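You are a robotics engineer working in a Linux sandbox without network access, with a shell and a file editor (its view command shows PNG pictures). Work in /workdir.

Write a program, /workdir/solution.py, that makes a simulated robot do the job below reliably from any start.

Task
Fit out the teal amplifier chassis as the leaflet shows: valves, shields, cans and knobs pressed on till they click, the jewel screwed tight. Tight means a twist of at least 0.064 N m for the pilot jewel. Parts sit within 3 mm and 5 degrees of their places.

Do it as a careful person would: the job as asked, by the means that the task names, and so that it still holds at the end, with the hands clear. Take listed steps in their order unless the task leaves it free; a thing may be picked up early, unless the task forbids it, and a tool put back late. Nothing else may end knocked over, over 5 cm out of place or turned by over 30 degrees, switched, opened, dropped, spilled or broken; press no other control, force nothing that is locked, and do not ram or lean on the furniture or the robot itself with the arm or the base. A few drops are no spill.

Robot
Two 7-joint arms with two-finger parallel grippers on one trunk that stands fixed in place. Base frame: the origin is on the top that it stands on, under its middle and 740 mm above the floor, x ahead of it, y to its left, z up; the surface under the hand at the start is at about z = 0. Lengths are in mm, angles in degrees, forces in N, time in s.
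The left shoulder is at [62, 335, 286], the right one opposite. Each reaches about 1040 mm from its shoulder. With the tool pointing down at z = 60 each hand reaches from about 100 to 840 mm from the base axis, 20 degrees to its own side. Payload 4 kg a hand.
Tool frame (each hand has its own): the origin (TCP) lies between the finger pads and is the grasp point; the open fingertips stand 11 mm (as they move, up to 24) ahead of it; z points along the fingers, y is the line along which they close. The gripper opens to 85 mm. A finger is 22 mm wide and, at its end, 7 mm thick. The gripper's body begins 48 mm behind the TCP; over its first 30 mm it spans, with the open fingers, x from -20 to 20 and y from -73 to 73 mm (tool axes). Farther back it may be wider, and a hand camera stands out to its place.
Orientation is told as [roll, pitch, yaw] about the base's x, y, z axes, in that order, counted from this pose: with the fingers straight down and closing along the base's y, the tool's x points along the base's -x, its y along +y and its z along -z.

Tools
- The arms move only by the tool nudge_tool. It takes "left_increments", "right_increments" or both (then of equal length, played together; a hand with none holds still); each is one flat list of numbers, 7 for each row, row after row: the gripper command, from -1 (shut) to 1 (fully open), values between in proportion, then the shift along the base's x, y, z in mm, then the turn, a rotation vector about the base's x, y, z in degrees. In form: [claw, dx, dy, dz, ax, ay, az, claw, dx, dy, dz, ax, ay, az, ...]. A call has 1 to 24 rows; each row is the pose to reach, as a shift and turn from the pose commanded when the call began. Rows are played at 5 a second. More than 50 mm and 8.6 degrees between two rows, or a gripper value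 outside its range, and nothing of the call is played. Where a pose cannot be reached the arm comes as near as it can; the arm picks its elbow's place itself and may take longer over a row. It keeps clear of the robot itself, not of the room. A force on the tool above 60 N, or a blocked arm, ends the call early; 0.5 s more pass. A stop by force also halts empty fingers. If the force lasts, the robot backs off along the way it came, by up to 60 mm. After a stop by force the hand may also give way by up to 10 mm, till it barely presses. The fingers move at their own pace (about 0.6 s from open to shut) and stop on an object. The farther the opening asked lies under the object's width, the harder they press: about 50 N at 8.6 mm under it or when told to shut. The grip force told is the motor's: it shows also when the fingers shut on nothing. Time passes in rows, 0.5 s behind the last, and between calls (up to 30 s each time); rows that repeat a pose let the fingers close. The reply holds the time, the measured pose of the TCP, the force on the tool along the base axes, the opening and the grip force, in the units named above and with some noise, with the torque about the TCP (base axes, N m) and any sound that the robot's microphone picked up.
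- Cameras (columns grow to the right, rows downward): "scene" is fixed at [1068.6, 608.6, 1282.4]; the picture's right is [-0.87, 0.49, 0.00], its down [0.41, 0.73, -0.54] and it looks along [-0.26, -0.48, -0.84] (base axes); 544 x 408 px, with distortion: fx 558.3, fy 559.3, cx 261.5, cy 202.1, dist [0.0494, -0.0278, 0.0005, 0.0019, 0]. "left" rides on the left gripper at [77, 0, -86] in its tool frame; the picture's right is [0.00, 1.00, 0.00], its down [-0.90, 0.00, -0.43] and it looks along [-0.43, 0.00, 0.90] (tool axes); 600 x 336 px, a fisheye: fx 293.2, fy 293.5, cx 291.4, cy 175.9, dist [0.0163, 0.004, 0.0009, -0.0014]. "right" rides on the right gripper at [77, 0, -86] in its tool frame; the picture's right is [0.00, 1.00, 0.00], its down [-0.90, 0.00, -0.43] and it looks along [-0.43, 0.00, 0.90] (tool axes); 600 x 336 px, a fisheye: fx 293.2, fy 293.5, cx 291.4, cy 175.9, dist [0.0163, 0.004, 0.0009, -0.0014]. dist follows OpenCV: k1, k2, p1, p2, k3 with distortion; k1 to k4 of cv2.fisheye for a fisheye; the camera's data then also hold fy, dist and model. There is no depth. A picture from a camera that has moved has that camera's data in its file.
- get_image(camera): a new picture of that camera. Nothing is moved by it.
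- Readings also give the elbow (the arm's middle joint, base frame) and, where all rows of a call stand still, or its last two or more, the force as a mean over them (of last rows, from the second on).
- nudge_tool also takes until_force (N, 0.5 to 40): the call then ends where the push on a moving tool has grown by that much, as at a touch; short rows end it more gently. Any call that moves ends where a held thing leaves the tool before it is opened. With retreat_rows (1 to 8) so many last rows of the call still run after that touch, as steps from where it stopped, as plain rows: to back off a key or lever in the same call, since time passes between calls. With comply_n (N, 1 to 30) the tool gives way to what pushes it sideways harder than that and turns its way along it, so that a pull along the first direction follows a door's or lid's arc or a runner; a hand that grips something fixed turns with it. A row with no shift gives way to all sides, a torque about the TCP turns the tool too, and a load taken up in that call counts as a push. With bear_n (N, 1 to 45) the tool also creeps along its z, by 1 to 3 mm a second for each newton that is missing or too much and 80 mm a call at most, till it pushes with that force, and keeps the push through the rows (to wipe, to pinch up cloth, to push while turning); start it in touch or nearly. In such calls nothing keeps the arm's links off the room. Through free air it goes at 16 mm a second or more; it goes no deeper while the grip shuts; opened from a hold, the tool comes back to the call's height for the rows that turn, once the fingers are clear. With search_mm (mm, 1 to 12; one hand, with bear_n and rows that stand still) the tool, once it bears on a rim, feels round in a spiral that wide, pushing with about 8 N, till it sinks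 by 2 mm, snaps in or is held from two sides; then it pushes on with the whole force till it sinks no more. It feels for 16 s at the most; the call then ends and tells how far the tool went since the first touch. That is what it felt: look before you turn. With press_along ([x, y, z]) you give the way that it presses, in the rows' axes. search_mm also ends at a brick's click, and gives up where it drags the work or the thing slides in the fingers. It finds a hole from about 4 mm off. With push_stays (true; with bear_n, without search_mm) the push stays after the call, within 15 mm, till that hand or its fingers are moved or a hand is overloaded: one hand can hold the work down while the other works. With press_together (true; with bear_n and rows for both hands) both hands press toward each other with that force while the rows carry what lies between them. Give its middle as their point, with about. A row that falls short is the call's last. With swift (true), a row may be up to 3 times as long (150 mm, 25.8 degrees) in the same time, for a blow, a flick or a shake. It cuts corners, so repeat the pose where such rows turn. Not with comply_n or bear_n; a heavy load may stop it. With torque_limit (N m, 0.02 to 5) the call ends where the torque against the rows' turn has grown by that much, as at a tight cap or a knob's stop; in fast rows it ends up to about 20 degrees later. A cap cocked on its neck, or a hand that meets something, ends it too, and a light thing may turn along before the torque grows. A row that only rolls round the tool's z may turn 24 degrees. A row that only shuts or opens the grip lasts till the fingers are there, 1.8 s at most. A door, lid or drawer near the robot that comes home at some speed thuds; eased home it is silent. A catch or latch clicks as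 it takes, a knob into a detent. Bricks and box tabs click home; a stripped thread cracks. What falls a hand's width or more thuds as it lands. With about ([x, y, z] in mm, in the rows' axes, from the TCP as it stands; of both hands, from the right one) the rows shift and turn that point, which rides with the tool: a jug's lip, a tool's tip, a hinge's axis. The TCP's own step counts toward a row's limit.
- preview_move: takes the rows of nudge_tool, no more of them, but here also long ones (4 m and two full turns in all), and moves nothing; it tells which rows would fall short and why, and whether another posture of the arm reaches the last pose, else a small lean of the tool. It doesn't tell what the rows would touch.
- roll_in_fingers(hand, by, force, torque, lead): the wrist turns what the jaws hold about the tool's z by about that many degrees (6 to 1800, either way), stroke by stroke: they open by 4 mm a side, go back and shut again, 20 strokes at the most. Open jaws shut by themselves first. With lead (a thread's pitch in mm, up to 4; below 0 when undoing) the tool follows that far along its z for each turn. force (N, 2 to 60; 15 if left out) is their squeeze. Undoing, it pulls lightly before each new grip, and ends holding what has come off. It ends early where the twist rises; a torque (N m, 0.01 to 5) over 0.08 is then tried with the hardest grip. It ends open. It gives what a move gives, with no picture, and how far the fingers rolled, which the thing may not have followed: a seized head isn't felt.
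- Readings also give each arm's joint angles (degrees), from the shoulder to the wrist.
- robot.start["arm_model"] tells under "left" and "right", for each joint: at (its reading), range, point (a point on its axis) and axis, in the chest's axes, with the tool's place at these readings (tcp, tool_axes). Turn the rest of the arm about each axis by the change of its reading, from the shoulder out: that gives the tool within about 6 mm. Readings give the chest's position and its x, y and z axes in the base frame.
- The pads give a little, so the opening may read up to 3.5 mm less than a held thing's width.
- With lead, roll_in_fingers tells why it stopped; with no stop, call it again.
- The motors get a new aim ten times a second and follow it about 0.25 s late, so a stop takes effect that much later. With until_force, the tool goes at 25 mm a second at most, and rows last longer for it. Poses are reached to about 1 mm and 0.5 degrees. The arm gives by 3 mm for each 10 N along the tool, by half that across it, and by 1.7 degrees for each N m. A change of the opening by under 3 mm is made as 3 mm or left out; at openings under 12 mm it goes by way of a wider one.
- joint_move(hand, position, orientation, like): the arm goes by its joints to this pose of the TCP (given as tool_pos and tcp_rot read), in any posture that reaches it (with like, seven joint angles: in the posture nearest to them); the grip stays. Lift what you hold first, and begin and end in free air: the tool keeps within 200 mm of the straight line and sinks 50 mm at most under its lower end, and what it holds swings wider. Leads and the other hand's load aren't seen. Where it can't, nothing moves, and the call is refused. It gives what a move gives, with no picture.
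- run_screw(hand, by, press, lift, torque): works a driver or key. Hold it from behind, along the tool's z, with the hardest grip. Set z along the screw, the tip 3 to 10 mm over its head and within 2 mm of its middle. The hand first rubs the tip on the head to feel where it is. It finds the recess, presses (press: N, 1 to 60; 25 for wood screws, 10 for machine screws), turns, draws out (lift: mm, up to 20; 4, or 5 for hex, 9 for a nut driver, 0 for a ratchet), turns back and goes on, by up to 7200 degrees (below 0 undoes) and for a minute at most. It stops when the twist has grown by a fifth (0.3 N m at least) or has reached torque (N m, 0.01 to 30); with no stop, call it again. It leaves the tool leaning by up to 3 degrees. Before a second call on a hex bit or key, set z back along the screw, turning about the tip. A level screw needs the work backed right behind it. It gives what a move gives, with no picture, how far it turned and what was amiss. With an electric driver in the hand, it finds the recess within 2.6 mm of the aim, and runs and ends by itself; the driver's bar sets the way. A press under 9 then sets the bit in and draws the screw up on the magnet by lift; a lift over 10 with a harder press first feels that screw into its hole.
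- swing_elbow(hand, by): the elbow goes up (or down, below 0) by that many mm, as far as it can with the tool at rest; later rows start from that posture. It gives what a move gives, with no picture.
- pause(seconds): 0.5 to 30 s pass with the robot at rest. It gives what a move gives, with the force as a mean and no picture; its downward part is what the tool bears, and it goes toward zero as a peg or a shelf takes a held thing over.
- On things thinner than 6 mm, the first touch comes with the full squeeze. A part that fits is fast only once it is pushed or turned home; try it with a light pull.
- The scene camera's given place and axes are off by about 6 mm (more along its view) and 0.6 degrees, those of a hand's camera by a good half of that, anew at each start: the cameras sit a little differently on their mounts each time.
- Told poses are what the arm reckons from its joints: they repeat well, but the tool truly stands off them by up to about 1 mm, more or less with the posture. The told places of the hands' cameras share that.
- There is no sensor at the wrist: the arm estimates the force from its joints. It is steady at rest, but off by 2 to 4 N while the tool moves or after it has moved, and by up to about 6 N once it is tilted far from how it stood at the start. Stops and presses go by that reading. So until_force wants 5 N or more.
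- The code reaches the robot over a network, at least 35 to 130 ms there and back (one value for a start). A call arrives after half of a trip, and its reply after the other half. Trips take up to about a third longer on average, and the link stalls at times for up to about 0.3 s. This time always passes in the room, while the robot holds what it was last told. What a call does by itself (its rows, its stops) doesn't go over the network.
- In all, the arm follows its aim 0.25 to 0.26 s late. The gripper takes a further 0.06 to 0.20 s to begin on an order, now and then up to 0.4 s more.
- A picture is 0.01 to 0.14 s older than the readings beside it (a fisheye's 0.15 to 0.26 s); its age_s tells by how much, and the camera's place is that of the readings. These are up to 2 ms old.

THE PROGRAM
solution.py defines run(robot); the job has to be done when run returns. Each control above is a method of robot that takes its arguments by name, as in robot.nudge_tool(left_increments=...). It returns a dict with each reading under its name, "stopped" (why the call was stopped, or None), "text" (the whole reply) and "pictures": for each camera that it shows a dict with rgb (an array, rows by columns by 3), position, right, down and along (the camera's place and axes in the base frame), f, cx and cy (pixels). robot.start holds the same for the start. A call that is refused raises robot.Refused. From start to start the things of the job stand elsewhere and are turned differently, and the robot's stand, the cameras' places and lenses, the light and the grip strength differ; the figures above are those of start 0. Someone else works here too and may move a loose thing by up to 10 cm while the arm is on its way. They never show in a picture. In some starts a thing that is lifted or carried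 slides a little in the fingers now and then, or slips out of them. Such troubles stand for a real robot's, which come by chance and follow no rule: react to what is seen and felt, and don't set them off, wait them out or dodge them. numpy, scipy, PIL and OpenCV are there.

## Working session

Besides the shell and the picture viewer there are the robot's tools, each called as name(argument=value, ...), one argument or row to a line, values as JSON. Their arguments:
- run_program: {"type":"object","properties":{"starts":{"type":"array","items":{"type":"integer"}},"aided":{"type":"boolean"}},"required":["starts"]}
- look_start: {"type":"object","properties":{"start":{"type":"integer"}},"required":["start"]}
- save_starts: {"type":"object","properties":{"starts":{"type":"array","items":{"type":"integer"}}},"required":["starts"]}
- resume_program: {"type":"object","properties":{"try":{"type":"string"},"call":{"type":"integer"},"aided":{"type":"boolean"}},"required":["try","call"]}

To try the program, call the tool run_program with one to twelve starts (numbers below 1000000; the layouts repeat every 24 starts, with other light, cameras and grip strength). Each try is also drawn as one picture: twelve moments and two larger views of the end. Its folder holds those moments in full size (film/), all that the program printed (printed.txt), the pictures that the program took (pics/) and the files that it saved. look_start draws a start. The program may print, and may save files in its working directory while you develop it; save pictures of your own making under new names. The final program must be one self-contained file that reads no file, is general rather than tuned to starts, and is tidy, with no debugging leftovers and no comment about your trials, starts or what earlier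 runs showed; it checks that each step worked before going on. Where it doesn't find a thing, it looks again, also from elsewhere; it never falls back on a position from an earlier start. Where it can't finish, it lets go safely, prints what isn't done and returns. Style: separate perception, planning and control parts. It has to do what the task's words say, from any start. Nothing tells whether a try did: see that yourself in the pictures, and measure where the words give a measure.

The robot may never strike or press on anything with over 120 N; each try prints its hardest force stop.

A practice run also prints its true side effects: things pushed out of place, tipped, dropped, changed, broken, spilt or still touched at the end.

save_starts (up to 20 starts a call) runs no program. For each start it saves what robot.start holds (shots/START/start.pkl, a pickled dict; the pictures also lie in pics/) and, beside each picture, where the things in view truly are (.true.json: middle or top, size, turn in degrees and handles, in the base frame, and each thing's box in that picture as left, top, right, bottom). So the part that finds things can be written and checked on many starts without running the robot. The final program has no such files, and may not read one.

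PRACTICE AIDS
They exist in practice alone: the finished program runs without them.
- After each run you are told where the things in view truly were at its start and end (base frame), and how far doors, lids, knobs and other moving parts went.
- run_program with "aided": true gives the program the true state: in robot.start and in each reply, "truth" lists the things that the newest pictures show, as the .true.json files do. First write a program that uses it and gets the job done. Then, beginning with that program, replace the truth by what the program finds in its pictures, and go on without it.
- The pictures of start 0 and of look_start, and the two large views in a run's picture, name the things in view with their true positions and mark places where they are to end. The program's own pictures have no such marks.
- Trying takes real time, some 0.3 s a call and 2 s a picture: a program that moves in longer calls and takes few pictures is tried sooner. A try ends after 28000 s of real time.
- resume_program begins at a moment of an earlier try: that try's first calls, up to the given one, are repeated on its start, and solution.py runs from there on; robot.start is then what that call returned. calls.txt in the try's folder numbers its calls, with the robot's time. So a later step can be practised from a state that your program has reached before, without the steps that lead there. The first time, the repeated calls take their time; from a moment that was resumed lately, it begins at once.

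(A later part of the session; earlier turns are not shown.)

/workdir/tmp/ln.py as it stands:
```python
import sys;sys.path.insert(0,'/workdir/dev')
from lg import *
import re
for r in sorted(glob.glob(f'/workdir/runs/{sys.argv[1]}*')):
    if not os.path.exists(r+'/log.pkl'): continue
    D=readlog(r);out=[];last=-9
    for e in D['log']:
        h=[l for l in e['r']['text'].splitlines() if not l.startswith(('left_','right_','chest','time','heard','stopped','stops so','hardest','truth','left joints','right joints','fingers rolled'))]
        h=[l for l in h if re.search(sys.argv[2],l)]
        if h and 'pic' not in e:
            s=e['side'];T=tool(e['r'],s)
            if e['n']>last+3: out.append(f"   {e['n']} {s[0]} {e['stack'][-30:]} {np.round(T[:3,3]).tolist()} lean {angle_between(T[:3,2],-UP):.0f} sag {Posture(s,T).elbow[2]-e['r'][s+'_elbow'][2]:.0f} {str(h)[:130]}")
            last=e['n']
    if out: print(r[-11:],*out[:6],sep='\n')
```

run_program(
  starts=[72,73,74,75,76,77,78,79,80,81,82,83],
  aided=true,
)

```text
start 72: the program ran to its end; ended at 1901 s after 921 calls; force stops 0; side effects: none; picture: runs/033_start72/film.png
truly, at the start (base frame, mm): valve amplifier chassis middle [580.0, 24.0, 62.0], turned 13.0 degrees; small valve middle [463.0, 369.0, 10.0], turned 87.0 degrees; small valve middle [671.0, 194.0, 22.0], turned 172.0 degrees; small valve middle [679.0, 272.0, 22.0], turned 97.0 degrees; valve shield middle [618.0, 274.0, 25.0], turned 146.0 degrees; valve shield middle [624.0, 328.0, 25.0], turned -59.0 degrees; valve shield middle [450.0, -268.0, 25.0], turned 153.0 degrees; power valve middle [510.0, -462.0, 18.0], turned 136.0 degrees; power valve middle [539.0, 382.0, 18.0], turned 92.0 degrees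; rectifier valve middle [614.0, -441.0, 16.0], turned -83.0 degrees; capacitor can middle [567.0, -334.0, 28.0], turned -75.0 degrees; capacitor can middle [689.0, -450.0, 16.0], turned -179.0 degrees; control knob middle [749.0, -433.0, 16.0], turned -127.0 degrees; control knob middle [727.0, -292.0, 22.0], turned -12.0 degrees; control knob middle [497.0, 266.0, 22.0], turned 31.0 degrees; control knob middle [691.0, 371.0, 12.0], turned -179.0 degrees
truly, at the end (base frame, mm): valve amplifier chassis middle [581.0, 24.0, 62.0], turned 13.0 degrees; small valve middle [581.0, 26.0, 86.0], turned -82.0 degrees; small valve middle [641.0, 40.0, 86.0], turned -137.0 degrees; valve shield middle [701.0, 54.0, 88.0], turned 122.0 degrees; valve shield middle [641.0, 40.0, 88.0], turned -31.0 degrees; valve shield middle [581.0, 26.0, 88.0], turned -40.0 degrees; power valve middle [644.0, 106.0, 105.0], turned 128.0 degrees; power valve middle [577.0, 91.0, 105.0], turned 169.0 degrees; rectifier valve middle [511.0, 75.0, 98.0], turned 160.0 degrees; capacitor can middle [446.0, -13.0, 88.0], turned 174.0 degrees; capacitor can middle [512.0, 3.0, 88.0], turned -64.0 degrees; control knob middle [607.0, -34.0, 70.0], turned 128.0 degrees; control knob middle [728.0, -5.0, 70.0], turned 33.0 degrees; control knob middle [667.0, -19.0, 70.0], turned 19.0 degrees; control knob middle [547.0, -48.0, 70.0], turned -155.0 degrees; pilot jewel middle [460.0, -73.0, 71.0], turned -16.0 degrees
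[921] All parts are fitted.
[921] cpu 143 calls 921 pics 181 MB 252

start 73: the program ran to its end; ended at 2124 s after 1054 calls; force stops 0; side effects: none; picture: runs/033_start73/film.png
truly, at the start (base frame, mm): valve amplifier chassis middle [565.0, -102.0, 62.0], turned 180.0 degrees; small valve middle [643.0, 370.0, 10.0], turned 91.0 degrees; small valve middle [439.0, 296.0, 22.0], turned -41.0 degrees; small valve middle [537.0, 167.0, 22.0], turned -59.0 degrees; valve shield middle [504.0, 382.0, 13.0], turned -142.0 degrees; valve shield middle [515.0, 214.0, 25.0], turned 169.0 degrees; valve shield middle [393.0, -273.0, 13.0], turned -155.0 degrees; power valve middle [391.0, -352.0, 18.0], turned 163.0 degrees; power valve middle [686.0, 152.0, 30.0], turned -37.0 degrees; rectifier valve middle [700.0, -343.0, 28.0], turned 157.0 degrees; capacitor can middle [761.0, -279.0, 24.0], turned -29.0 degrees; capacitor can middle [411.0, -436.0, 19.0], turned -77.0 degrees; control knob middle [492.0, -238.0, 22.0], turned 156.0 degrees; control knob middle [611.0, -341.0, 22.0], turned 109.0 degrees; control knob middle [491.0, 170.0, 22.0], turned 178.0 degrees; control knob middle [544.0, 362.0, 10.0], turned 80.0 degrees
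truly, at the end (base frame, mm): valve amplifier chassis middle [566.0, -102.0, 62.0], turned 180.0 degrees; valve shield middle [566.0, -104.0, 88.0], turned -91.0 degrees; valve shield middle [442.0, -104.0, 88.0], turned 56.0 degrees; valve shield middle [504.0, -104.0, 88.0], turned 84.0 degrees; power valve middle [486.0, -168.0, 105.0], turned 168.0 degrees; power valve middle [554.0, -168.0, 105.0], turned -122.0 degrees; rectifier valve middle [622.0, -169.0, 98.0], turned 100.0 degrees; capacitor can middle [638.0, -99.0, 88.0], turned 129.0 degrees; capacitor can middle [706.0, -99.0, 88.0], turned 84.0 degrees; control knob middle [492.0, -40.0, 70.0], turned -80.0 degrees; control knob middle [554.0, -40.0, 70.0], turned -11.0 degrees; control knob middle [616.0, -41.0, 70.0], turned -120.0 degrees; control knob middle [430.0, -40.0, 70.0], turned -147.0 degrees; pilot jewel middle [706.0, -37.0, 71.0], turned 86.0 degrees; red patch lead middle [600.0, -495.0, 3.0]; green patch plug middle [393.0, 424.0, 7.0], turned 80.0 degrees
[372] small valve: something is in the fingers' way
[552] valve shield: something is in the part's way
[1050] All parts are fitted.
[1050] cpu 144 calls 1050 pics 181 MB 284

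start 74: the program ran to its end; ended at 2791 s after 1396 calls; force stops 0; side effects: none; picture: runs/033_start74/film.png
truly, at the start (base frame, mm): valve amplifier chassis middle [687.0, 79.0, 62.0], turned 178.0 degrees; small valve middle [542.0, 397.0, 22.0], turned 145.0 degrees; small valve middle [675.0, 452.0, 10.0], turned -96.0 degrees; small valve middle [604.0, 260.0, 22.0], turned 40.0 degrees; valve shield middle [795.0, 428.0, 25.0], turned 83.0 degrees; valve shield middle [546.0, 496.0, 13.0], turned 145.0 degrees; valve shield middle [500.0, -288.0, 13.0], turned -147.0 degrees; power valve middle [755.0, -368.0, 18.0], turned -91.0 degrees; power valve middle [553.0, 263.0, 30.0], turned -29.0 degrees; rectifier valve middle [474.0, -108.0, 16.0], turned -37.0 degrees; capacitor can middle [807.0, -254.0, 28.0], turned 139.0 degrees; capacitor can middle [643.0, -235.0, 28.0], turned 109.0 degrees; control knob middle [543.0, -345.0, 12.0], turned -172.0 degrees; control knob middle [798.0, -133.0, 22.0], turned 47.0 degrees; control knob middle [670.0, 299.0, 22.0], turned 74.0 degrees; control knob middle [676.0, 350.0, 22.0], turned -77.0 degrees
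truly, at the end (base frame, mm): valve amplifier chassis middle [689.0, 78.0, 62.0], turned 178.0 degrees; small valve middle [627.0, 78.0, 86.0], turned 86.0 degrees; small valve middle [565.0, 79.0, 87.0], turned 87.0 degrees; valve shield middle [565.0, 80.0, 88.0], turned 57.0 degrees; valve shield middle [689.0, 76.0, 88.0], turned 87.0 degrees; valve shield middle [627.0, 78.0, 88.0], turned -65.0 degrees; power valve middle [607.0, 14.0, 105.0], turned -124.0 degrees; power valve middle [675.0, 13.0, 105.0], turned -141.0 degrees; rectifier valve middle [743.0, 11.0, 98.0], turned -65.0 degrees; capacitor can middle [761.0, 80.0, 88.0], turned 140.0 degrees; capacitor can middle [829.0, 79.0, 88.0], turned 132.0 degrees; control knob middle [555.0, 144.0, 70.0], turned -160.0 degrees; control knob middle [617.0, 142.0, 70.0], turned 29.0 degrees; control knob middle [679.0, 141.0, 70.0], turned 154.0 degrees; control knob middle [741.0, 139.0, 70.0], turned -47.0 degrees; pilot jewel middle [831.0, 141.0, 71.0], turned 113.0 degrees
[177] power valve: the part slipped out
[498] valve shield: something is in the fingers' way
[516] valve shield: something is in the fingers' way
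[703] valve shield: something is in the fingers' way
[898] capacitor can: the part slipped out
[1021] pilot jewel: the part slipped out
[1316] control knob: the fingers missed the part
[1396] All parts are fitted.
[1396] cpu 159 calls 1396 pics 267 MB 365

start 75: the program ran to its end; ended at 2407 s after 1166 calls; force stops 0; side effects: none; picture: runs/033_start75/film.png
truly, at the start (base frame, mm): valve amplifier chassis middle [630.0, -49.0, 62.0], turned -161.0 degrees; small valve middle [683.0, 243.0, 22.0], turned -168.0 degrees; small valve middle [653.0, 271.0, 22.0], turned -19.0 degrees; small valve middle [561.0, 336.0, 22.0], turned -59.0 degrees; valve shield middle [549.0, 444.0, 13.0], turned -103.0 degrees; valve shield middle [654.0, 332.0, 25.0], turned 1.0 degrees; valve shield middle [736.0, -398.0, 19.0], turned 24.0 degrees; power valve middle [683.0, -419.0, 21.0], turned -157.0 degrees; power valve middle [677.0, 407.0, 26.0], turned 64.0 degrees; rectifier valve middle [440.0, -257.0, 16.0], turned -148.0 degrees; capacitor can middle [675.0, -248.0, 28.0], turned 65.0 degrees; capacitor can middle [543.0, -404.0, 16.0], turned -91.0 degrees; control knob middle [562.0, -246.0, 22.0], turned 108.0 degrees; control knob middle [467.0, -390.0, 10.0], turned 140.0 degrees; control knob middle [745.0, 215.0, 22.0], turned 71.0 degrees; control knob middle [741.0, 388.0, 22.0], turned 26.0 degrees
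truly, at the end (base frame, mm): valve amplifier chassis middle [631.0, -49.0, 62.0], turned -161.0 degrees; small valve middle [573.0, -71.0, 86.0], turned 102.0 degrees; small valve middle [514.0, -92.0, 86.0], turned 23.0 degrees; valve shield middle [573.0, -71.0, 88.0], turned -47.0 degrees; valve shield middle [632.0, -51.0, 88.0], turned 108.0 degrees; valve shield middle [514.0, -92.0, 88.0], turned 29.0 degrees; power valve middle [577.0, -138.0, 105.0], turned 143.0 degrees; power valve middle [641.0, -116.0, 105.0], turned -22.0 degrees; rectifier valve middle [705.0, -94.0, 98.0], turned -77.0 degrees; capacitor can middle [698.0, -22.0, 88.0], turned 116.0 degrees; capacitor can middle [762.0, 0.0, 88.0], turned 145.0 degrees; control knob middle [658.0, 25.0, 70.0], turned -102.0 degrees; control knob middle [482.0, -35.0, 70.0], turned -70.0 degrees; control knob middle [541.0, -15.0, 70.0], turned -120.0 degrees; control knob middle [599.0, 5.0, 70.0], turned -32.0 degrees; pilot jewel middle [742.0, 58.0, 71.0], turned -155.0 degrees
[151] power valve: the part is not where it was
[483] valve shield: the part slipped out
[704] capacitor can: the part slipped out
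[1066] control knob: something is in the part's way
[1166] All parts are fitted.
[1166] cpu 148 calls 1166 pics 241 MB 321

start 76: the program ran to its end; ended at 2597 s after 1325 calls; force stops 0; side effects: none; picture: runs/033_start76/film.png
truly, at the start (base frame, mm): valve amplifier chassis middle [596.0, 1.0, 62.0], turned -65.0 degrees; small valve middle [719.0, 359.0, 22.0], turned 56.0 degrees; small valve middle [734.0, 257.0, 22.0], turned 180.0 degrees; small valve middle [489.0, 413.0, 14.0], turned 102.0 degrees; valve shield middle [537.0, 321.0, 25.0], turned 115.0 degrees; valve shield middle [641.0, 292.0, 25.0], turned 177.0 degrees; valve shield middle [672.0, -400.0, 13.0], turned 51.0 degrees; power valve middle [462.0, -393.0, 18.0], turned 1.0 degrees; power valve middle [525.0, 270.0, 60.0], turned -90.0 degrees; rectifier valve middle [684.0, -305.0, 28.0], turned -140.0 degrees; capacitor can middle [560.0, -281.0, 28.0], turned -57.0 degrees; capacitor can middle [737.0, -403.0, 16.0], turned 127.0 degrees; control knob middle [814.0, -309.0, 15.0], turned 85.0 degrees; control knob middle [766.0, -256.0, 22.0], turned -47.0 degrees; control knob middle [651.0, 405.0, 10.0], turned -167.0 degrees; control knob middle [581.0, 440.0, 12.0], turned 175.0 degrees
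truly, at the end (base frame, mm): valve amplifier chassis middle [585.0, -10.0, 62.0], turned -60.0 degrees; valve shield middle [587.0, -9.0, 88.0], turned -58.0 degrees; valve shield middle [618.0, -62.0, 88.0], turned 171.0 degrees; valve shield middle [650.0, -116.0, 88.0], turned 22.0 degrees; power valve middle [648.0, 13.0, 105.0], turned 151.0 degrees; power valve middle [683.0, -45.0, 105.0], turned 28.0 degrees; rectifier valve middle [614.0, 72.0, 98.0], turned -164.0 degrees; capacitor can middle [545.0, 50.0, 88.0], turned 130.0 degrees; capacitor can middle [511.0, 109.0, 88.0], turned 30.0 degrees; control knob middle [538.0, -51.0, 70.0], turned 23.0 degrees; control knob middle [601.0, -158.0, 70.0], turned 83.0 degrees; control knob middle [569.0, -105.0, 70.0], turned -75.0 degrees; control knob middle [507.0, 2.0, 70.0], turned 158.0 degrees; pilot jewel middle [458.0, 78.0, 71.0], turned -14.0 degrees; green patch plug middle [443.0, 474.0, 7.0], turned 80.0 degrees; green patch plug middle [443.0, 446.0, 7.0], turned 53.0 degrees
[676] valve shield: the part slipped out
[735] valve shield: no part is at hand
[881] capacitor can: the part is not in the mouth of its mount
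[1325] All parts are fitted.
[1325] cpu 157 calls 1325 pics 244 MB 388

start 77: the program ran to its end; ended at 2441 s after 1239 calls; force stops 0; side effects: none; picture: runs/033_start77/film.png
truly, at the start (base frame, mm): valve amplifier chassis middle [602.0, -9.0, 62.0], turned -88.0 degrees; small valve middle [713.0, 413.0, 10.0], turned -98.0 degrees; small valve middle [642.0, 407.0, 10.0], turned 101.0 degrees; small valve middle [519.0, 380.0, 22.0], turned -120.0 degrees; valve shield middle [526.0, 218.0, 25.0], turned -111.0 degrees; valve shield middle [721.0, 252.0, 25.0], turned -116.0 degrees; valve shield middle [446.0, -377.0, 13.0], turned 72.0 degrees; power valve middle [367.0, -232.0, 18.0], turned 145.0 degrees; power valve middle [525.0, 270.0, 60.0], turned -90.0 degrees; rectifier valve middle [540.0, -390.0, 23.0], turned -120.0 degrees; capacitor can middle [568.0, -309.0, 28.0], turned 135.0 degrees; capacitor can middle [736.0, -304.0, 28.0], turned 141.0 degrees; control knob middle [715.0, -398.0, 10.0], turned 6.0 degrees; control knob middle [819.0, -335.0, 10.0], turned 174.0 degrees; control knob middle [565.0, 339.0, 22.0], turned -43.0 degrees; control knob middle [749.0, 319.0, 22.0], turned -126.0 degrees
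truly, at the end (base frame, mm): valve amplifier chassis middle [604.0, -10.0, 62.0], turned -88.0 degrees; valve shield middle [610.0, -133.0, 88.0], turned -130.0 degrees; valve shield middle [608.0, -71.0, 88.0], turned 141.0 degrees; valve shield middle [606.0, -9.0, 88.0], turned 177.0 degrees; power valve middle [672.0, -87.0, 105.0], turned -131.0 degrees; power valve middle [670.0, -19.0, 105.0], turned 175.0 degrees; rectifier valve middle [668.0, 48.0, 98.0], turned 158.0 degrees; capacitor can middle [597.0, 62.0, 88.0], turned 139.0 degrees; capacitor can middle [595.0, 130.0, 88.0], turned 68.0 degrees; control knob middle [544.0, -85.0, 70.0], turned 124.0 degrees; control knob middle [546.0, -147.0, 70.0], turned 121.0 degrees; control knob middle [540.0, 38.0, 70.0], turned -13.0 degrees; control knob middle [542.0, -24.0, 70.0], turned 46.0 degrees; pilot jewel middle [533.0, 128.0, 71.0], turned -90.0 degrees; green patch plug middle [443.0, 474.0, 7.0], turned 80.0 degrees; green patch plug middle [443.0, 446.0, 7.0], turned 53.0 degrees
[613] valve shield: the part did not find the mouth of its mount
[688] valve shield: the part slipped out
[1239] All parts are fitted.
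[1239] cpu 139 calls 1239 pics 222 MB 293

start 78: the program ran to its end; ended at 1865 s after 975 calls; force stops 0; side effects: none; picture: runs/033_start78/film.png
truly, at the start (base frame, mm): valve amplifier chassis middle [615.0, 10.0, 62.0], turned 90.0 degrees; small valve middle [587.0, 385.0, 22.0], turned 173.0 degrees; small valve middle [673.0, 405.0, 10.0], turned 92.0 degrees; small valve middle [580.0, 237.0, 22.0], turned 75.0 degrees; valve shield middle [547.0, 406.0, 13.0], turned 88.0 degrees; valve shield middle [582.0, 297.0, 25.0], turned 105.0 degrees; valve shield middle [792.0, -199.0, 25.0], turned -104.0 degrees; power valve middle [779.0, -399.0, 18.0], turned 112.0 degrees; power valve middle [525.0, 270.0, 60.0], turned -90.0 degrees; rectifier valve middle [437.0, -273.0, 16.0], turned -120.0 degrees; capacitor can middle [618.0, -407.0, 16.0], turned -94.0 degrees; capacitor can middle [670.0, -401.0, 20.0], turned -141.0 degrees; control knob middle [744.0, -216.0, 22.0], turned -78.0 degrees; control knob middle [750.0, -271.0, 22.0], turned 22.0 degrees; control knob middle [672.0, 292.0, 22.0], turned -50.0 degrees; control knob middle [740.0, 280.0, 22.0], turned -75.0 degrees
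truly, at the end (base frame, mm): valve amplifier chassis middle [616.0, 10.0, 62.0], turned 90.0 degrees; small valve middle [614.0, 72.0, 86.0], turned 73.0 degrees; small valve middle [614.0, 9.0, 86.0], turned -64.0 degrees; valve shield middle [614.0, 72.0, 88.0], turned 93.0 degrees; valve shield middle [614.0, 10.0, 88.0], turned -58.0 degrees; valve shield middle [614.0, 134.0, 88.0], turned 95.0 degrees; power valve middle [550.0, 90.0, 105.0], turned -109.0 degrees; power valve middle [550.0, 22.0, 105.0], turned -4.0 degrees; rectifier valve middle [550.0, -46.0, 98.0], turned 27.0 degrees; capacitor can middle [620.0, -62.0, 88.0], turned 66.0 degrees; capacitor can middle [620.0, -130.0, 88.0], turned -153.0 degrees; control knob middle [678.0, 146.0, 70.0], turned -18.0 degrees; control knob middle [678.0, 22.0, 70.0], turned 6.0 degrees; control knob middle [678.0, 84.0, 70.0], turned 144.0 degrees; control knob middle [678.0, -40.0, 70.0], turned -21.0 degrees; pilot jewel middle [682.0, -130.0, 71.0], turned 146.0 degrees
[652] capacitor can: the part is not in the mouth of its mount
[975] All parts are fitted.
[975] cpu 117 calls 975 pics 183 MB 267

start 79: the program ran to its end; ended at 2014 s after 1050 calls; force stops 0; side effects: none; picture: runs/033_start79/film.png
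truly, at the start (base frame, mm): valve amplifier chassis middle [615.0, 60.0, 62.0], turned 90.0 degrees; small valve middle [487.0, 459.0, 15.0], turned -43.0 degrees; small valve middle [704.0, 337.0, 22.0], turned -7.0 degrees; small valve middle [660.0, 368.0, 22.0], turned 125.0 degrees; valve shield middle [574.0, 468.0, 19.0], turned 133.0 degrees; valve shield middle [712.0, 471.0, 15.0], turned -118.0 degrees; valve shield middle [807.0, -347.0, 13.0], turned -64.0 degrees; power valve middle [602.0, -344.0, 25.0], turned -59.0 degrees; power valve middle [525.0, 320.0, 60.0], turned -90.0 degrees; rectifier valve middle [825.0, -183.0, 21.0], turned -42.0 degrees; capacitor can middle [443.0, -130.0, 16.0], turned -177.0 degrees; capacitor can middle [727.0, -334.0, 24.0], turned -99.0 degrees; control knob middle [553.0, -359.0, 10.0], turned -90.0 degrees; control knob middle [682.0, -156.0, 22.0], turned 161.0 degrees; control knob middle [734.0, 299.0, 22.0], turned -89.0 degrees; control knob middle [750.0, 395.0, 22.0], turned -90.0 degrees
truly, at the end (base frame, mm): valve amplifier chassis middle [616.0, 60.0, 62.0], turned 90.0 degrees; small valve middle [614.0, 60.0, 86.0], turned 156.0 degrees; small valve middle [614.0, 122.0, 86.0], turned 87.0 degrees; valve shield middle [614.0, 60.0, 88.0], turned -101.0 degrees; valve shield middle [614.0, 122.0, 88.0], turned 94.0 degrees; valve shield middle [614.0, 184.0, 88.0], turned 76.0 degrees; power valve middle [550.0, 140.0, 105.0], turned 159.0 degrees; power valve middle [550.0, 72.0, 105.0], turned -162.0 degrees; rectifier valve middle [550.0, 4.0, 98.0], turned 74.0 degrees; capacitor can middle [620.0, -80.0, 88.0], turned 94.0 degrees; capacitor can middle [620.0, -12.0, 88.0], turned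 17.0 degrees; control knob middle [678.0, 196.0, 70.0], turned -151.0 degrees; control knob middle [678.0, 134.0, 70.0], turned 138.0 degrees; control knob middle [678.0, 72.0, 70.0], turned 106.0 degrees; control knob middle [678.0, 10.0, 70.0], turned 180.0 degrees; pilot jewel middle [682.0, -80.0, 71.0], turned 48.0 degrees
[666] capacitor can: the part is not where it was
[674] capacitor can: the part is not where it was
[1050] All parts are fitted.
[1050] cpu 135 calls 1050 pics 192 MB 254

start 80: the program ran to its end; ended at 2019 s after 1125 calls; force stops 0; side effects: none; picture: runs/033_start80/film.png
truly, at the start (base frame, mm): valve amplifier chassis middle [615.0, 10.0, 62.0], turned 90.0 degrees; small valve middle [723.0, 413.0, 10.0], turned -45.0 degrees; small valve middle [628.0, 228.0, 22.0], turned 89.0 degrees; small valve middle [601.0, 431.0, 10.0], turned 66.0 degrees; valve shield middle [676.0, 312.0, 25.0], turned 91.0 degrees; valve shield middle [567.0, 343.0, 25.0], turned 165.0 degrees; valve shield middle [674.0, -211.0, 25.0], turned -104.0 degrees; power valve middle [666.0, -263.0, 30.0], turned -136.0 degrees; power valve middle [525.0, 270.0, 60.0], turned -90.0 degrees; rectifier valve middle [516.0, -460.0, 16.0], turned 113.0 degrees; capacitor can middle [648.0, -447.0, 19.0], turned -170.0 degrees; capacitor can middle [551.0, -208.0, 28.0], turned 19.0 degrees; control knob middle [819.0, -183.0, 10.0], turned -97.0 degrees; control knob middle [547.0, -382.0, 16.0], turned -173.0 degrees; control knob middle [724.0, 362.0, 22.0], turned 130.0 degrees; control knob middle [621.0, 290.0, 22.0], turned -60.0 degrees
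truly, at the end (base frame, mm): valve amplifier chassis middle [616.0, 11.0, 62.0], turned 90.0 degrees; small valve middle [614.0, 10.0, 86.0], turned 29.0 degrees; small valve middle [614.0, 73.0, 86.0], turned -82.0 degrees; valve shield middle [614.0, 73.0, 88.0], turned 42.0 degrees; valve shield middle [614.0, 11.0, 88.0], turned 58.0 degrees; valve shield middle [614.0, 135.0, 88.0], turned -58.0 degrees; power valve middle [550.0, 91.0, 105.0], turned 161.0 degrees; power valve middle [550.0, 23.0, 105.0], turned -51.0 degrees; rectifier valve middle [550.0, -45.0, 98.0], turned -154.0 degrees; capacitor can middle [620.0, -129.0, 88.0], turned -87.0 degrees; capacitor can middle [620.0, -61.0, 88.0], turned -35.0 degrees; control knob middle [678.0, 146.0, 70.0], turned -79.0 degrees; control knob middle [678.0, 84.0, 70.0], turned -5.0 degrees; control knob middle [678.0, -40.0, 70.0], turned 77.0 degrees; control knob middle [678.0, 22.0, 70.0], turned -179.0 degrees; pilot jewel middle [682.0, -130.0, 71.0], turned -180.0 degrees
[109] rectifier valve: the part is not where it was
[1125] All parts are fitted.
[1125] cpu 123 calls 1125 pics 183 MB 282

start 81: the program ran to its end; ended at 3321 s after 1667 calls; force stops 0; side effects: none; picture: runs/033_start81/film.png
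truly, at the start (base frame, mm): valve amplifier chassis middle [696.0, 21.0, 62.0], turned 1.0 degrees; small valve middle [656.0, 284.0, 22.0], turned 42.0 degrees; small valve middle [623.0, 461.0, 10.0], turned 69.0 degrees; small valve middle [760.0, 355.0, 22.0], turned 99.0 degrees; valve shield middle [674.0, 335.0, 25.0], turned -131.0 degrees; valve shield middle [677.0, 467.0, 18.0], turned 155.0 degrees; valve shield middle [658.0, -243.0, 25.0], turned -95.0 degrees; power valve middle [682.0, -146.0, 30.0], turned -172.0 degrees; power valve middle [547.0, 455.0, 26.0], turned 43.0 degrees; rectifier valve middle [649.0, -349.0, 21.0], turned -31.0 degrees; capacitor can middle [749.0, -359.0, 16.0], turned -72.0 degrees; capacitor can middle [624.0, -176.0, 28.0], turned -41.0 degrees; control knob middle [504.0, -207.0, 12.0], turned -94.0 degrees; control knob middle [843.0, -155.0, 22.0], turned 134.0 degrees; control knob middle [758.0, 413.0, 22.0], turned -148.0 degrees; control knob middle [612.0, 305.0, 22.0], turned 170.0 degrees
truly, at the end (base frame, mm): valve amplifier chassis middle [669.0, 33.0, 62.0], turned 5.0 degrees; small valve middle [669.0, 35.0, 86.0], turned -132.0 degrees; small valve middle [731.0, 41.0, 86.0], turned -134.0 degrees; valve shield middle [793.0, 46.0, 88.0], turned -38.0 degrees; valve shield middle [669.0, 35.0, 88.0], turned 69.0 degrees; valve shield middle [731.0, 41.0, 88.0], turned -173.0 degrees; power valve middle [743.0, 106.0, 105.0], turned 120.0 degrees; power valve middle [675.0, 100.0, 105.0], turned -142.0 degrees; rectifier valve middle [608.0, 93.0, 98.0], turned -69.0 degrees; capacitor can middle [530.0, 16.0, 88.0], turned -56.0 degrees; capacitor can middle [598.0, 22.0, 88.0], turned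 -140.0 degrees; control knob middle [626.0, -34.0, 70.0], turned 10.0 degrees; control knob middle [687.0, -28.0, 70.0], turned -166.0 degrees; control knob middle [749.0, -22.0, 70.0], turned -107.0 degrees; control knob middle [811.0, -16.0, 70.0], turned -133.0 degrees; pilot jewel middle [536.0, -46.0, 71.0], turned -9.0 degrees
 shield: something is in the part's way
[699] valve shield: something is in the part's way
[715] valve shield: a fitted part has come off
[748] small valve: a fitted part has come off
[755] rectifier valve: a fitted part has come off
[772] power valve: the chassis is not where it was
[954] power valve: the part is not where it was
[963] power valve: the part is not where it was
[1037] power valve: the part is not where it was
[1667] All parts are fitted.
[1667] cpu 302 calls 1667 pics 299 MB 301

start 82: the program ran to its end; ended at 2269 s after 1163 calls; force stops 0; side effects: none; picture: runs/033_start82/film.png
truly, at the start (base frame, mm): valve amplifier chassis middle [594.0, 17.0, 62.0], turned -1.0 degrees; small valve middle [654.0, 348.0, 22.0], turned -73.0 degrees; small valve middle [626.0, 286.0, 22.0], turned 151.0 degrees; small valve middle [602.0, 359.0, 22.0], turned -135.0 degrees; valve shield middle [678.0, 278.0, 25.0], turned -1.0 degrees; valve shield middle [529.0, 282.0, 25.0], turned -106.0 degrees; valve shield middle [760.0, -331.0, 13.0], turned 65.0 degrees; power valve middle [395.0, -137.0, 18.0], turned -165.0 degrees; power valve middle [475.0, 320.0, 60.0], turned -90.0 degrees; rectifier valve middle [444.0, -366.0, 16.0], turned -31.0 degrees; capacitor can middle [581.0, -352.0, 16.0], turned 12.0 degrees; capacitor can middle [646.0, -336.0, 23.0], turned -103.0 degrees;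 control knob middle [766.0, -220.0, 10.0], turned 1.0 degrees; control knob middle [417.0, -288.0, 15.0], turned -26.0 degrees; control knob middle [537.0, 464.0, 10.0], turned -3.0 degrees; control knob middle [615.0, 455.0, 12.0], turned 31.0 degrees
truly, at the end (base frame, mm): valve amplifier chassis middle [595.0, 18.0, 62.0], turned -1.0 degrees; small valve middle [595.0, 20.0, 86.0], turned 166.0 degrees; small valve middle [719.0, 19.0, 87.0], turned -140.0 degrees; small valve middle [657.0, 19.0, 86.0], turned -124.0 degrees; valve shield middle [595.0, 20.0, 88.0], turned -167.0 degrees; valve shield middle [657.0, 19.0, 88.0], turned -173.0 degrees; valve shield middle [719.0, 18.0, 88.0], turned -105.0 degrees; power valve middle [676.0, 83.0, 105.0], turned 114.0 degrees; power valve middle [608.0, 84.0, 105.0], turned 105.0 degrees; rectifier valve middle [540.0, 84.0, 98.0], turned -13.0 degrees; capacitor can middle [523.0, 14.0, 88.0], turned 71.0 degrees; capacitor can middle [455.0, 15.0, 88.0], turned -9.0 degrees; control knob middle [730.0, -46.0, 70.0], turned 66.0 degrees; control knob middle [607.0, -44.0, 70.0], turned 89.0 degrees; control knob middle [668.0, -45.0, 70.0], turned 166.0 degrees; control knob middle [545.0, -44.0, 70.0], turned -28.0 degrees
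[358] small valve: the part is not where it was
[366] small valve: the part is not where it was
[509] valve shield: something is in the part's way
[847] control knob: something is in the part's way
[1087] pilot jewel: no part is at hand
[1163] All parts are fitted.
[1163] cpu 117 calls 1163 pics 214 MB 298

start 83: the program ran to its end; ended at 1931 s after 1049 calls; force stops 0; side effects: none; picture: runs/033_start83/film.png
truly, at the start (base frame, mm): valve amplifier chassis middle [615.0, 10.0, 62.0], turned 90.0 degrees; small valve middle [519.0, 419.0, 10.0], turned 21.0 degrees; small valve middle [714.0, 218.0, 22.0], turned -94.0 degrees; small valve middle [697.0, 380.0, 22.0], turned 46.0 degrees; valve shield middle [521.0, 372.0, 25.0], turned -77.0 degrees; valve shield middle [642.0, 341.0, 25.0], turned 173.0 degrees; valve shield middle [765.0, -261.0, 25.0], turned -158.0 degrees; power valve middle [525.0, -325.0, 60.0], turned -90.0 degrees; power valve middle [619.0, 419.0, 26.0], turned 21.0 degrees; rectifier valve middle [814.0, -361.0, 24.0], turned -101.0 degrees; capacitor can middle [757.0, -398.0, 16.0], turned 118.0 degrees; capacitor can middle [688.0, -399.0, 16.0], turned 59.0 degrees; control knob middle [467.0, -300.0, 10.0], turned -25.0 degrees; control knob middle [514.0, -421.0, 10.0], turned -56.0 degrees; control knob middle [746.0, 338.0, 22.0], turned -106.0 degrees; control knob middle [746.0, 386.0, 22.0], turned -136.0 degrees
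truly, at the end (base frame, mm): valve amplifier chassis middle [616.0, 10.0, 62.0], turned 90.0 degrees; small valve middle [614.0, 72.0, 86.0], turned 88.0 degrees; small valve middle [614.0, 10.0, 86.0], turned 87.0 degrees; valve shield middle [614.0, 134.0, 88.0], turned 55.0 degrees; valve shield middle [614.0, 72.0, 88.0], turned 93.0 degrees; valve shield middle [614.0, 10.0, 88.0], turned -93.0 degrees; power valve middle [550.0, 22.0, 105.0], turned -60.0 degrees; power valve middle [550.0, 90.0, 105.0], turned 159.0 degrees; rectifier valve middle [550.0, -46.0, 98.0], turned -110.0 degrees; capacitor can middle [620.0, -62.0, 88.0], turned -112.0 degrees; capacitor can middle [620.0, -130.0, 88.0], turned -63.0 degrees; control knob middle [678.0, 146.0, 70.0], turned 153.0 degrees; control knob middle [678.0, 84.0, 70.0], turned -101.0 degrees; control knob middle [678.0, -40.0, 70.0], turned -144.0 degrees; control knob middle [678.0, 22.0, 70.0], turned 122.0 degrees; pilot jewel middle [682.0, -130.0, 71.0], turned -21.0 degrees
[1049] All parts are fitted.
[1049] cpu 97 calls 1049 pics 167 MB 264
```

```bash
cd /workdir; cd dev; nohup nice python3 mktask.py ../runs/033_start7[2-7] > ../tmp/mk1.log 2>&1 &
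cd /workdir/dev; nohup nice python3 mktask.py ../runs/033_start7[89] ../runs/033_start8? > ../tmp/mk2.log 2>&1 &
cd /workdir/tmp; cat fin.py | head -20; python3 fin.py '033_*'; python3 hs.py '033_*' | cut -c1-600; python3 ln.py '033_*' 'leant|touch' | cut -c1-200 | head -20
```

```text
"""fin.py glob: last true state of each part near its seat"""
import sys;sys.path.insert(0,'/workdir/dev')
from lg import *
for r in sorted(glob.glob(f'/workdir/runs/{sys.argv[1]}*')):
    if not os.path.exists(r+'/log.pkl'): continue
    D=readlog(r);L=D['log'];ch=[e for e in L if 'pic' in e][-1]['chassis'];out=[]
    for st in LEAFLET_STEPS:
        for p in st:
            c=p.seated.moved(ch).centre;h=None;mx=0
            for e in L:
                for t in e['r'].get('truth',[]):
                    if t['name']==p.kind.name and np.linalg.norm(t['centre']-c)<8: h=(e['n'],t);
            out.append(f"{p.kind.name.split()[-1][:3] if p.kind is not SMALL_VALVE else 'SV'}:"+(f"{np.linalg.norm((h[1]['centre']-c)[:2]):.0f}/{h[1]['centre'][2]-c[2]:.0f}/{h[1]['tilt']}" if h else '-'))
    print(r[-11:],*out)
033_start72 val:2/1/1 val:2/1/0 val:1/1/0 SV:1/1/0 SV:1/1/1 SV:1/1/1 shi:1/0/0 shi:1/0/0 shi:1/0/0 can:1/1/0 can:1/1/0 jew:1/1/0 kno:1/0/0 kno:1/0/0 kno:2/0/0 kno:1/0/0
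033_start73 val:2/1/0 val:2/1/0 val:2/1/0 SV:1/1/1 SV:1/1/0 SV:2/1/0 shi:1/0/0 shi:1/0/0 shi:2/0/0 can:1/1/0 can:2/1/0 jew:- kno:2/0/0 kno:1/0/0 kno:1/0/0 kno:2/0/0
033_start74 val:2/1/0 val:2/1/0 val:3/1/0 SV:1/1/0 SV:1/1/0 SV:3/2/1 shi:1/0/0 shi:1/0/0 shi:2/0/0 can:3/1/0 can:1/1/0 jew:- kno:1/0/0 kno:0/0/0 kno:2/0/0 kno:3/0/0
033_start75 val:2/0/0 val:2/0/1 val:2/0/0 SV:2/0/0 SV:2/0/0 SV:1/0/1 shi:2/0/0 shi:2/0/0 shi:1/0/0 can:3/0/0 can:2/0/0 jew:- kno:1/0/0 kno:1/0/0 kno:1/0/0 kno:1/0/0
033_start76 val:0/1/0 val:1/1/0 val:0/1/0 SV:0/1/0 SV:0/1/0 SV:1/1/0 shi:0/0/0 shi:1/0/0 shi:1/0/0 can:0/1/0 can:1/1/0 jew:- kno:0/0/0 kno:1/0/0 kno:1/0/0 kno:0/0/0
033_start77 val:1/0/0 val:1/0/0 val:1/0/0 SV:2/2/0 SV:2/0/0 SV:2/0/0 shi:2/0/0 shi:2/0/0 shi:2/0/0 can:1/0/0 can:0/0/0 jew:- kno:1/0/0 kno:1/0/0 kno:1/0/0 kno:1/0/0
033_start78 val:3/1/0 val:3/1/0 val:3/1/0 SV:2/1/1 SV:3/1/1 SV:3/1/1 shi:3/0/0 shi:3/0/0 shi:3/0/0 can:2/1/0 can:2/1/0 jew:- kno:2/0/0 kno:2/0/0 kno:2/0/0 kno:3/0/0
033_start79 val:1/1/0 val:1/1/0 val:1/1/0 SV:1/1/1 SV:1/1/0 SV:1/1/1 shi:1/0/0 shi:1/0/0 shi:1/0/0 can:1/1/0 can:1/1/0 jew:- kno:1/0/0 kno:1/0/0 kno:1/0/0 kno:1/0/0
033_start80 val:3/1/0 val:3/1/0 val:3/1/0 SV:2/1/1 SV:3/1/0 SV:3/1/1 shi:3/0/0 shi:3/0/0 shi:3/0/0 can:3/1/0 can:3/1/0 jew:- kno:2/0/0 kno:1/0/0 kno:1/0/0 kno:1/0/0
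033_start81 val:2/1/0 val:2/1/0 val:2/1/0 SV:2/1/0 SV:2/1/0 SV:2/2/1 shi:2/0/0 shi:2/0/0 shi:2/0/0 can:2/1/0 can:2/1/0 jew:- kno:2/0/0 kno:2/0/0 kno:2/0/0 kno:2/0/0
033_start82 val:5/0/0 val:4/0/1 val:5/0/0 SV:4/0/1 SV:5/0/1 SV:4/2/1 shi:4/0/0 shi:5/0/0 shi:5/0/0 can:4/0/0 can:5/0/0 jew:- kno:5/0/0 kno:4/0/0 kno:4/0/0 kno:5/0/0
033_start83 val:3/1/0 val:2/1/0 val:2/1/0 SV:3/1/1 SV:2/1/1 SV:2/1/1 shi:3/0/0 shi:2/0/0 shi:2/0/0 can:4/1/0 can:3/1/0 jew:- kno:3/0/0 kno:3/0/0 kno:3/0/0 kno:2/0/0
033_start72
033_start73
033_start74
   174 r pick [] stopped in row 4 (right hand): the held thing left the tool; the commanded pose is now the measured one
   898 r set_down>bring_over>travel [] stopped in row 21 (right hand): the held thing left the tool; the commanded pose is now the measured one
   1021 l find_mouth>line_up>travel [] stopped in row 3 (left hand): the held thing left the tool; the commanded pose is now the measured one
033_start75
   482 l pick [] stopped in row 3 (left hand): the held thing left the tool; the commanded pose is now the measured one
   701 l pick [] stopped in row 4 (left hand): the held thing left the tool; the commanded pose is now the measured one
033_start76
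   676 r find_mouth>line_up>travel [] stopped in row 13 (right hand): the held thing left the tool; the commanded pose is now the measured one
   882 r recover>free_hand>set_down>bring_over>travel [] stopped in row 5 (right hand): the arm was blocked; the commanded pose is now the measured one
033_start77
   688 l set_down>bring_over>travel [] stopped in row 5 (left hand): the held thing left the tool; the commanded pose is now the measured one
033_start78
   556 l press_on>press_top [] stopped in row 3 (left hand): the held thing left the tool; the commanded pose is now the measured one
033_start79
033_start80
033_start81
   700 r recover>free_hand>set_down>bring_over>travel ['pop'] 
   738 l pick ['pop'] 
   770 l pick ['pop'] 
   855 l press_again>press_top [] stopped in row 3 (left hand): the arm was blocked (hand on something outside); the commanded pose is now the m
   870 l press_again>press_top [] stopped in row 3 (left hand): the arm was blocked (hand on something outside); the commanded pose is now the m
   886 l pick ['pop'] 
   909 l press_again>press_top [] stopped in row 3 (left hand): the arm was blocked; the commanded pose is now the measured one
   910 l press_again>press_top [] stopped in row 1 (left hand): the held thing left the tool; the commanded pose is now the measured one
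   925 l pick ['pop'] 
   946 l press_again>press_top [] stopped in row 3 (left hand): the arm was blocked (hand on something outside); the commanded pose is now the m
033_start82
033_start83
033_start72
   707 l find_mouth>dab [666.0, -15.0, 91.0] lean 15 sag 11 ['the left tool went since the first touch: [-1.3, 0.5, -9.3]']
   770 r find_mouth>dab [606.0, -34.0, 90.0] lean 1 sag 8 ['the right tool went since the first touch: [-1.9, 1.6, -10.3]']
033_start73
   864 r find_mouth>dab [701.0, -34.0, 94.0] lean 16 sag -0 ['the right tool went since the first touch: [-1.6, 1.6, -5.0]']
   954 r find_mouth>dab [554.0, -40.0, 89.0] lean 1 sag 0 ['the right tool went since the first touch: [0.8, 1.5, -10.4]']
033_start74
   1232 l find_mouth>dab [738.0, 144.0, 91.0] lean 16 sag 9 ['the left tool went since the first touch: [-3.2, 0.7, -10.2]']
   1265 l find_mouth>dab [678.0, 141.0, 89.0] lean 1 sag 1 ['the left tool went since the first touch: [-1.3, 0.9, -10.1]']
   1297 r find_mouth>dab [612.0, 142.0, 91.0] lean 16 sag 5 ['the right tool went since the first touch: [-0.7, -1.3, -9.7]']
   1367 r find_mouth>dab [549.0, 146.0, 91.0] lean 16 sag -2 ['the right tool went since the first touch: [-1.6, -4.2, -10.1]']
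033_start75
   896 r find_mouth>dab [729.0, 59.0, 92.0] lean 31 sag 1 ['the right tool went since the first touch: [-4.2, 1.3, -5.9]']
   975 r find_mouth>dab [652.0, 29.0, 91.0] lean 16 sag 7 ['the right tool went since the first touch: [-1.1, 1.9, -10.5]']
   1064 l find_mouth>dab [544.0, -12.0, 99.0] lean 15 sag 8 ['the left tool went since the first touch: [0.7, 0.6, -0.1]']
033_start76
   1025 r find_mouth>dab [603.0, -158.0, 90.0] lean 14 sag 8 ['the right tool went since the first touch: [-1.8, -0.7, -9.6]']
   1066 l find_mouth>dab [569.0, -105.0, 92.0] lean 2 sag 8 ['the left tool went since the first touch: [-1.1, 1.4, -9.7]']
   1128 r find_mouth>dab [537.0, -52.0, 88.0] lean 1 sag 7 ['the right tool went since the first touch: [-2.8, -1.6, -10.2]']
   1231 l find_mouth>dab [505.0, 2.0, 89.0] lean 1 sag 8 ['the left tool went since the first touch: [-2.3, 2.2, -10.3]']
```

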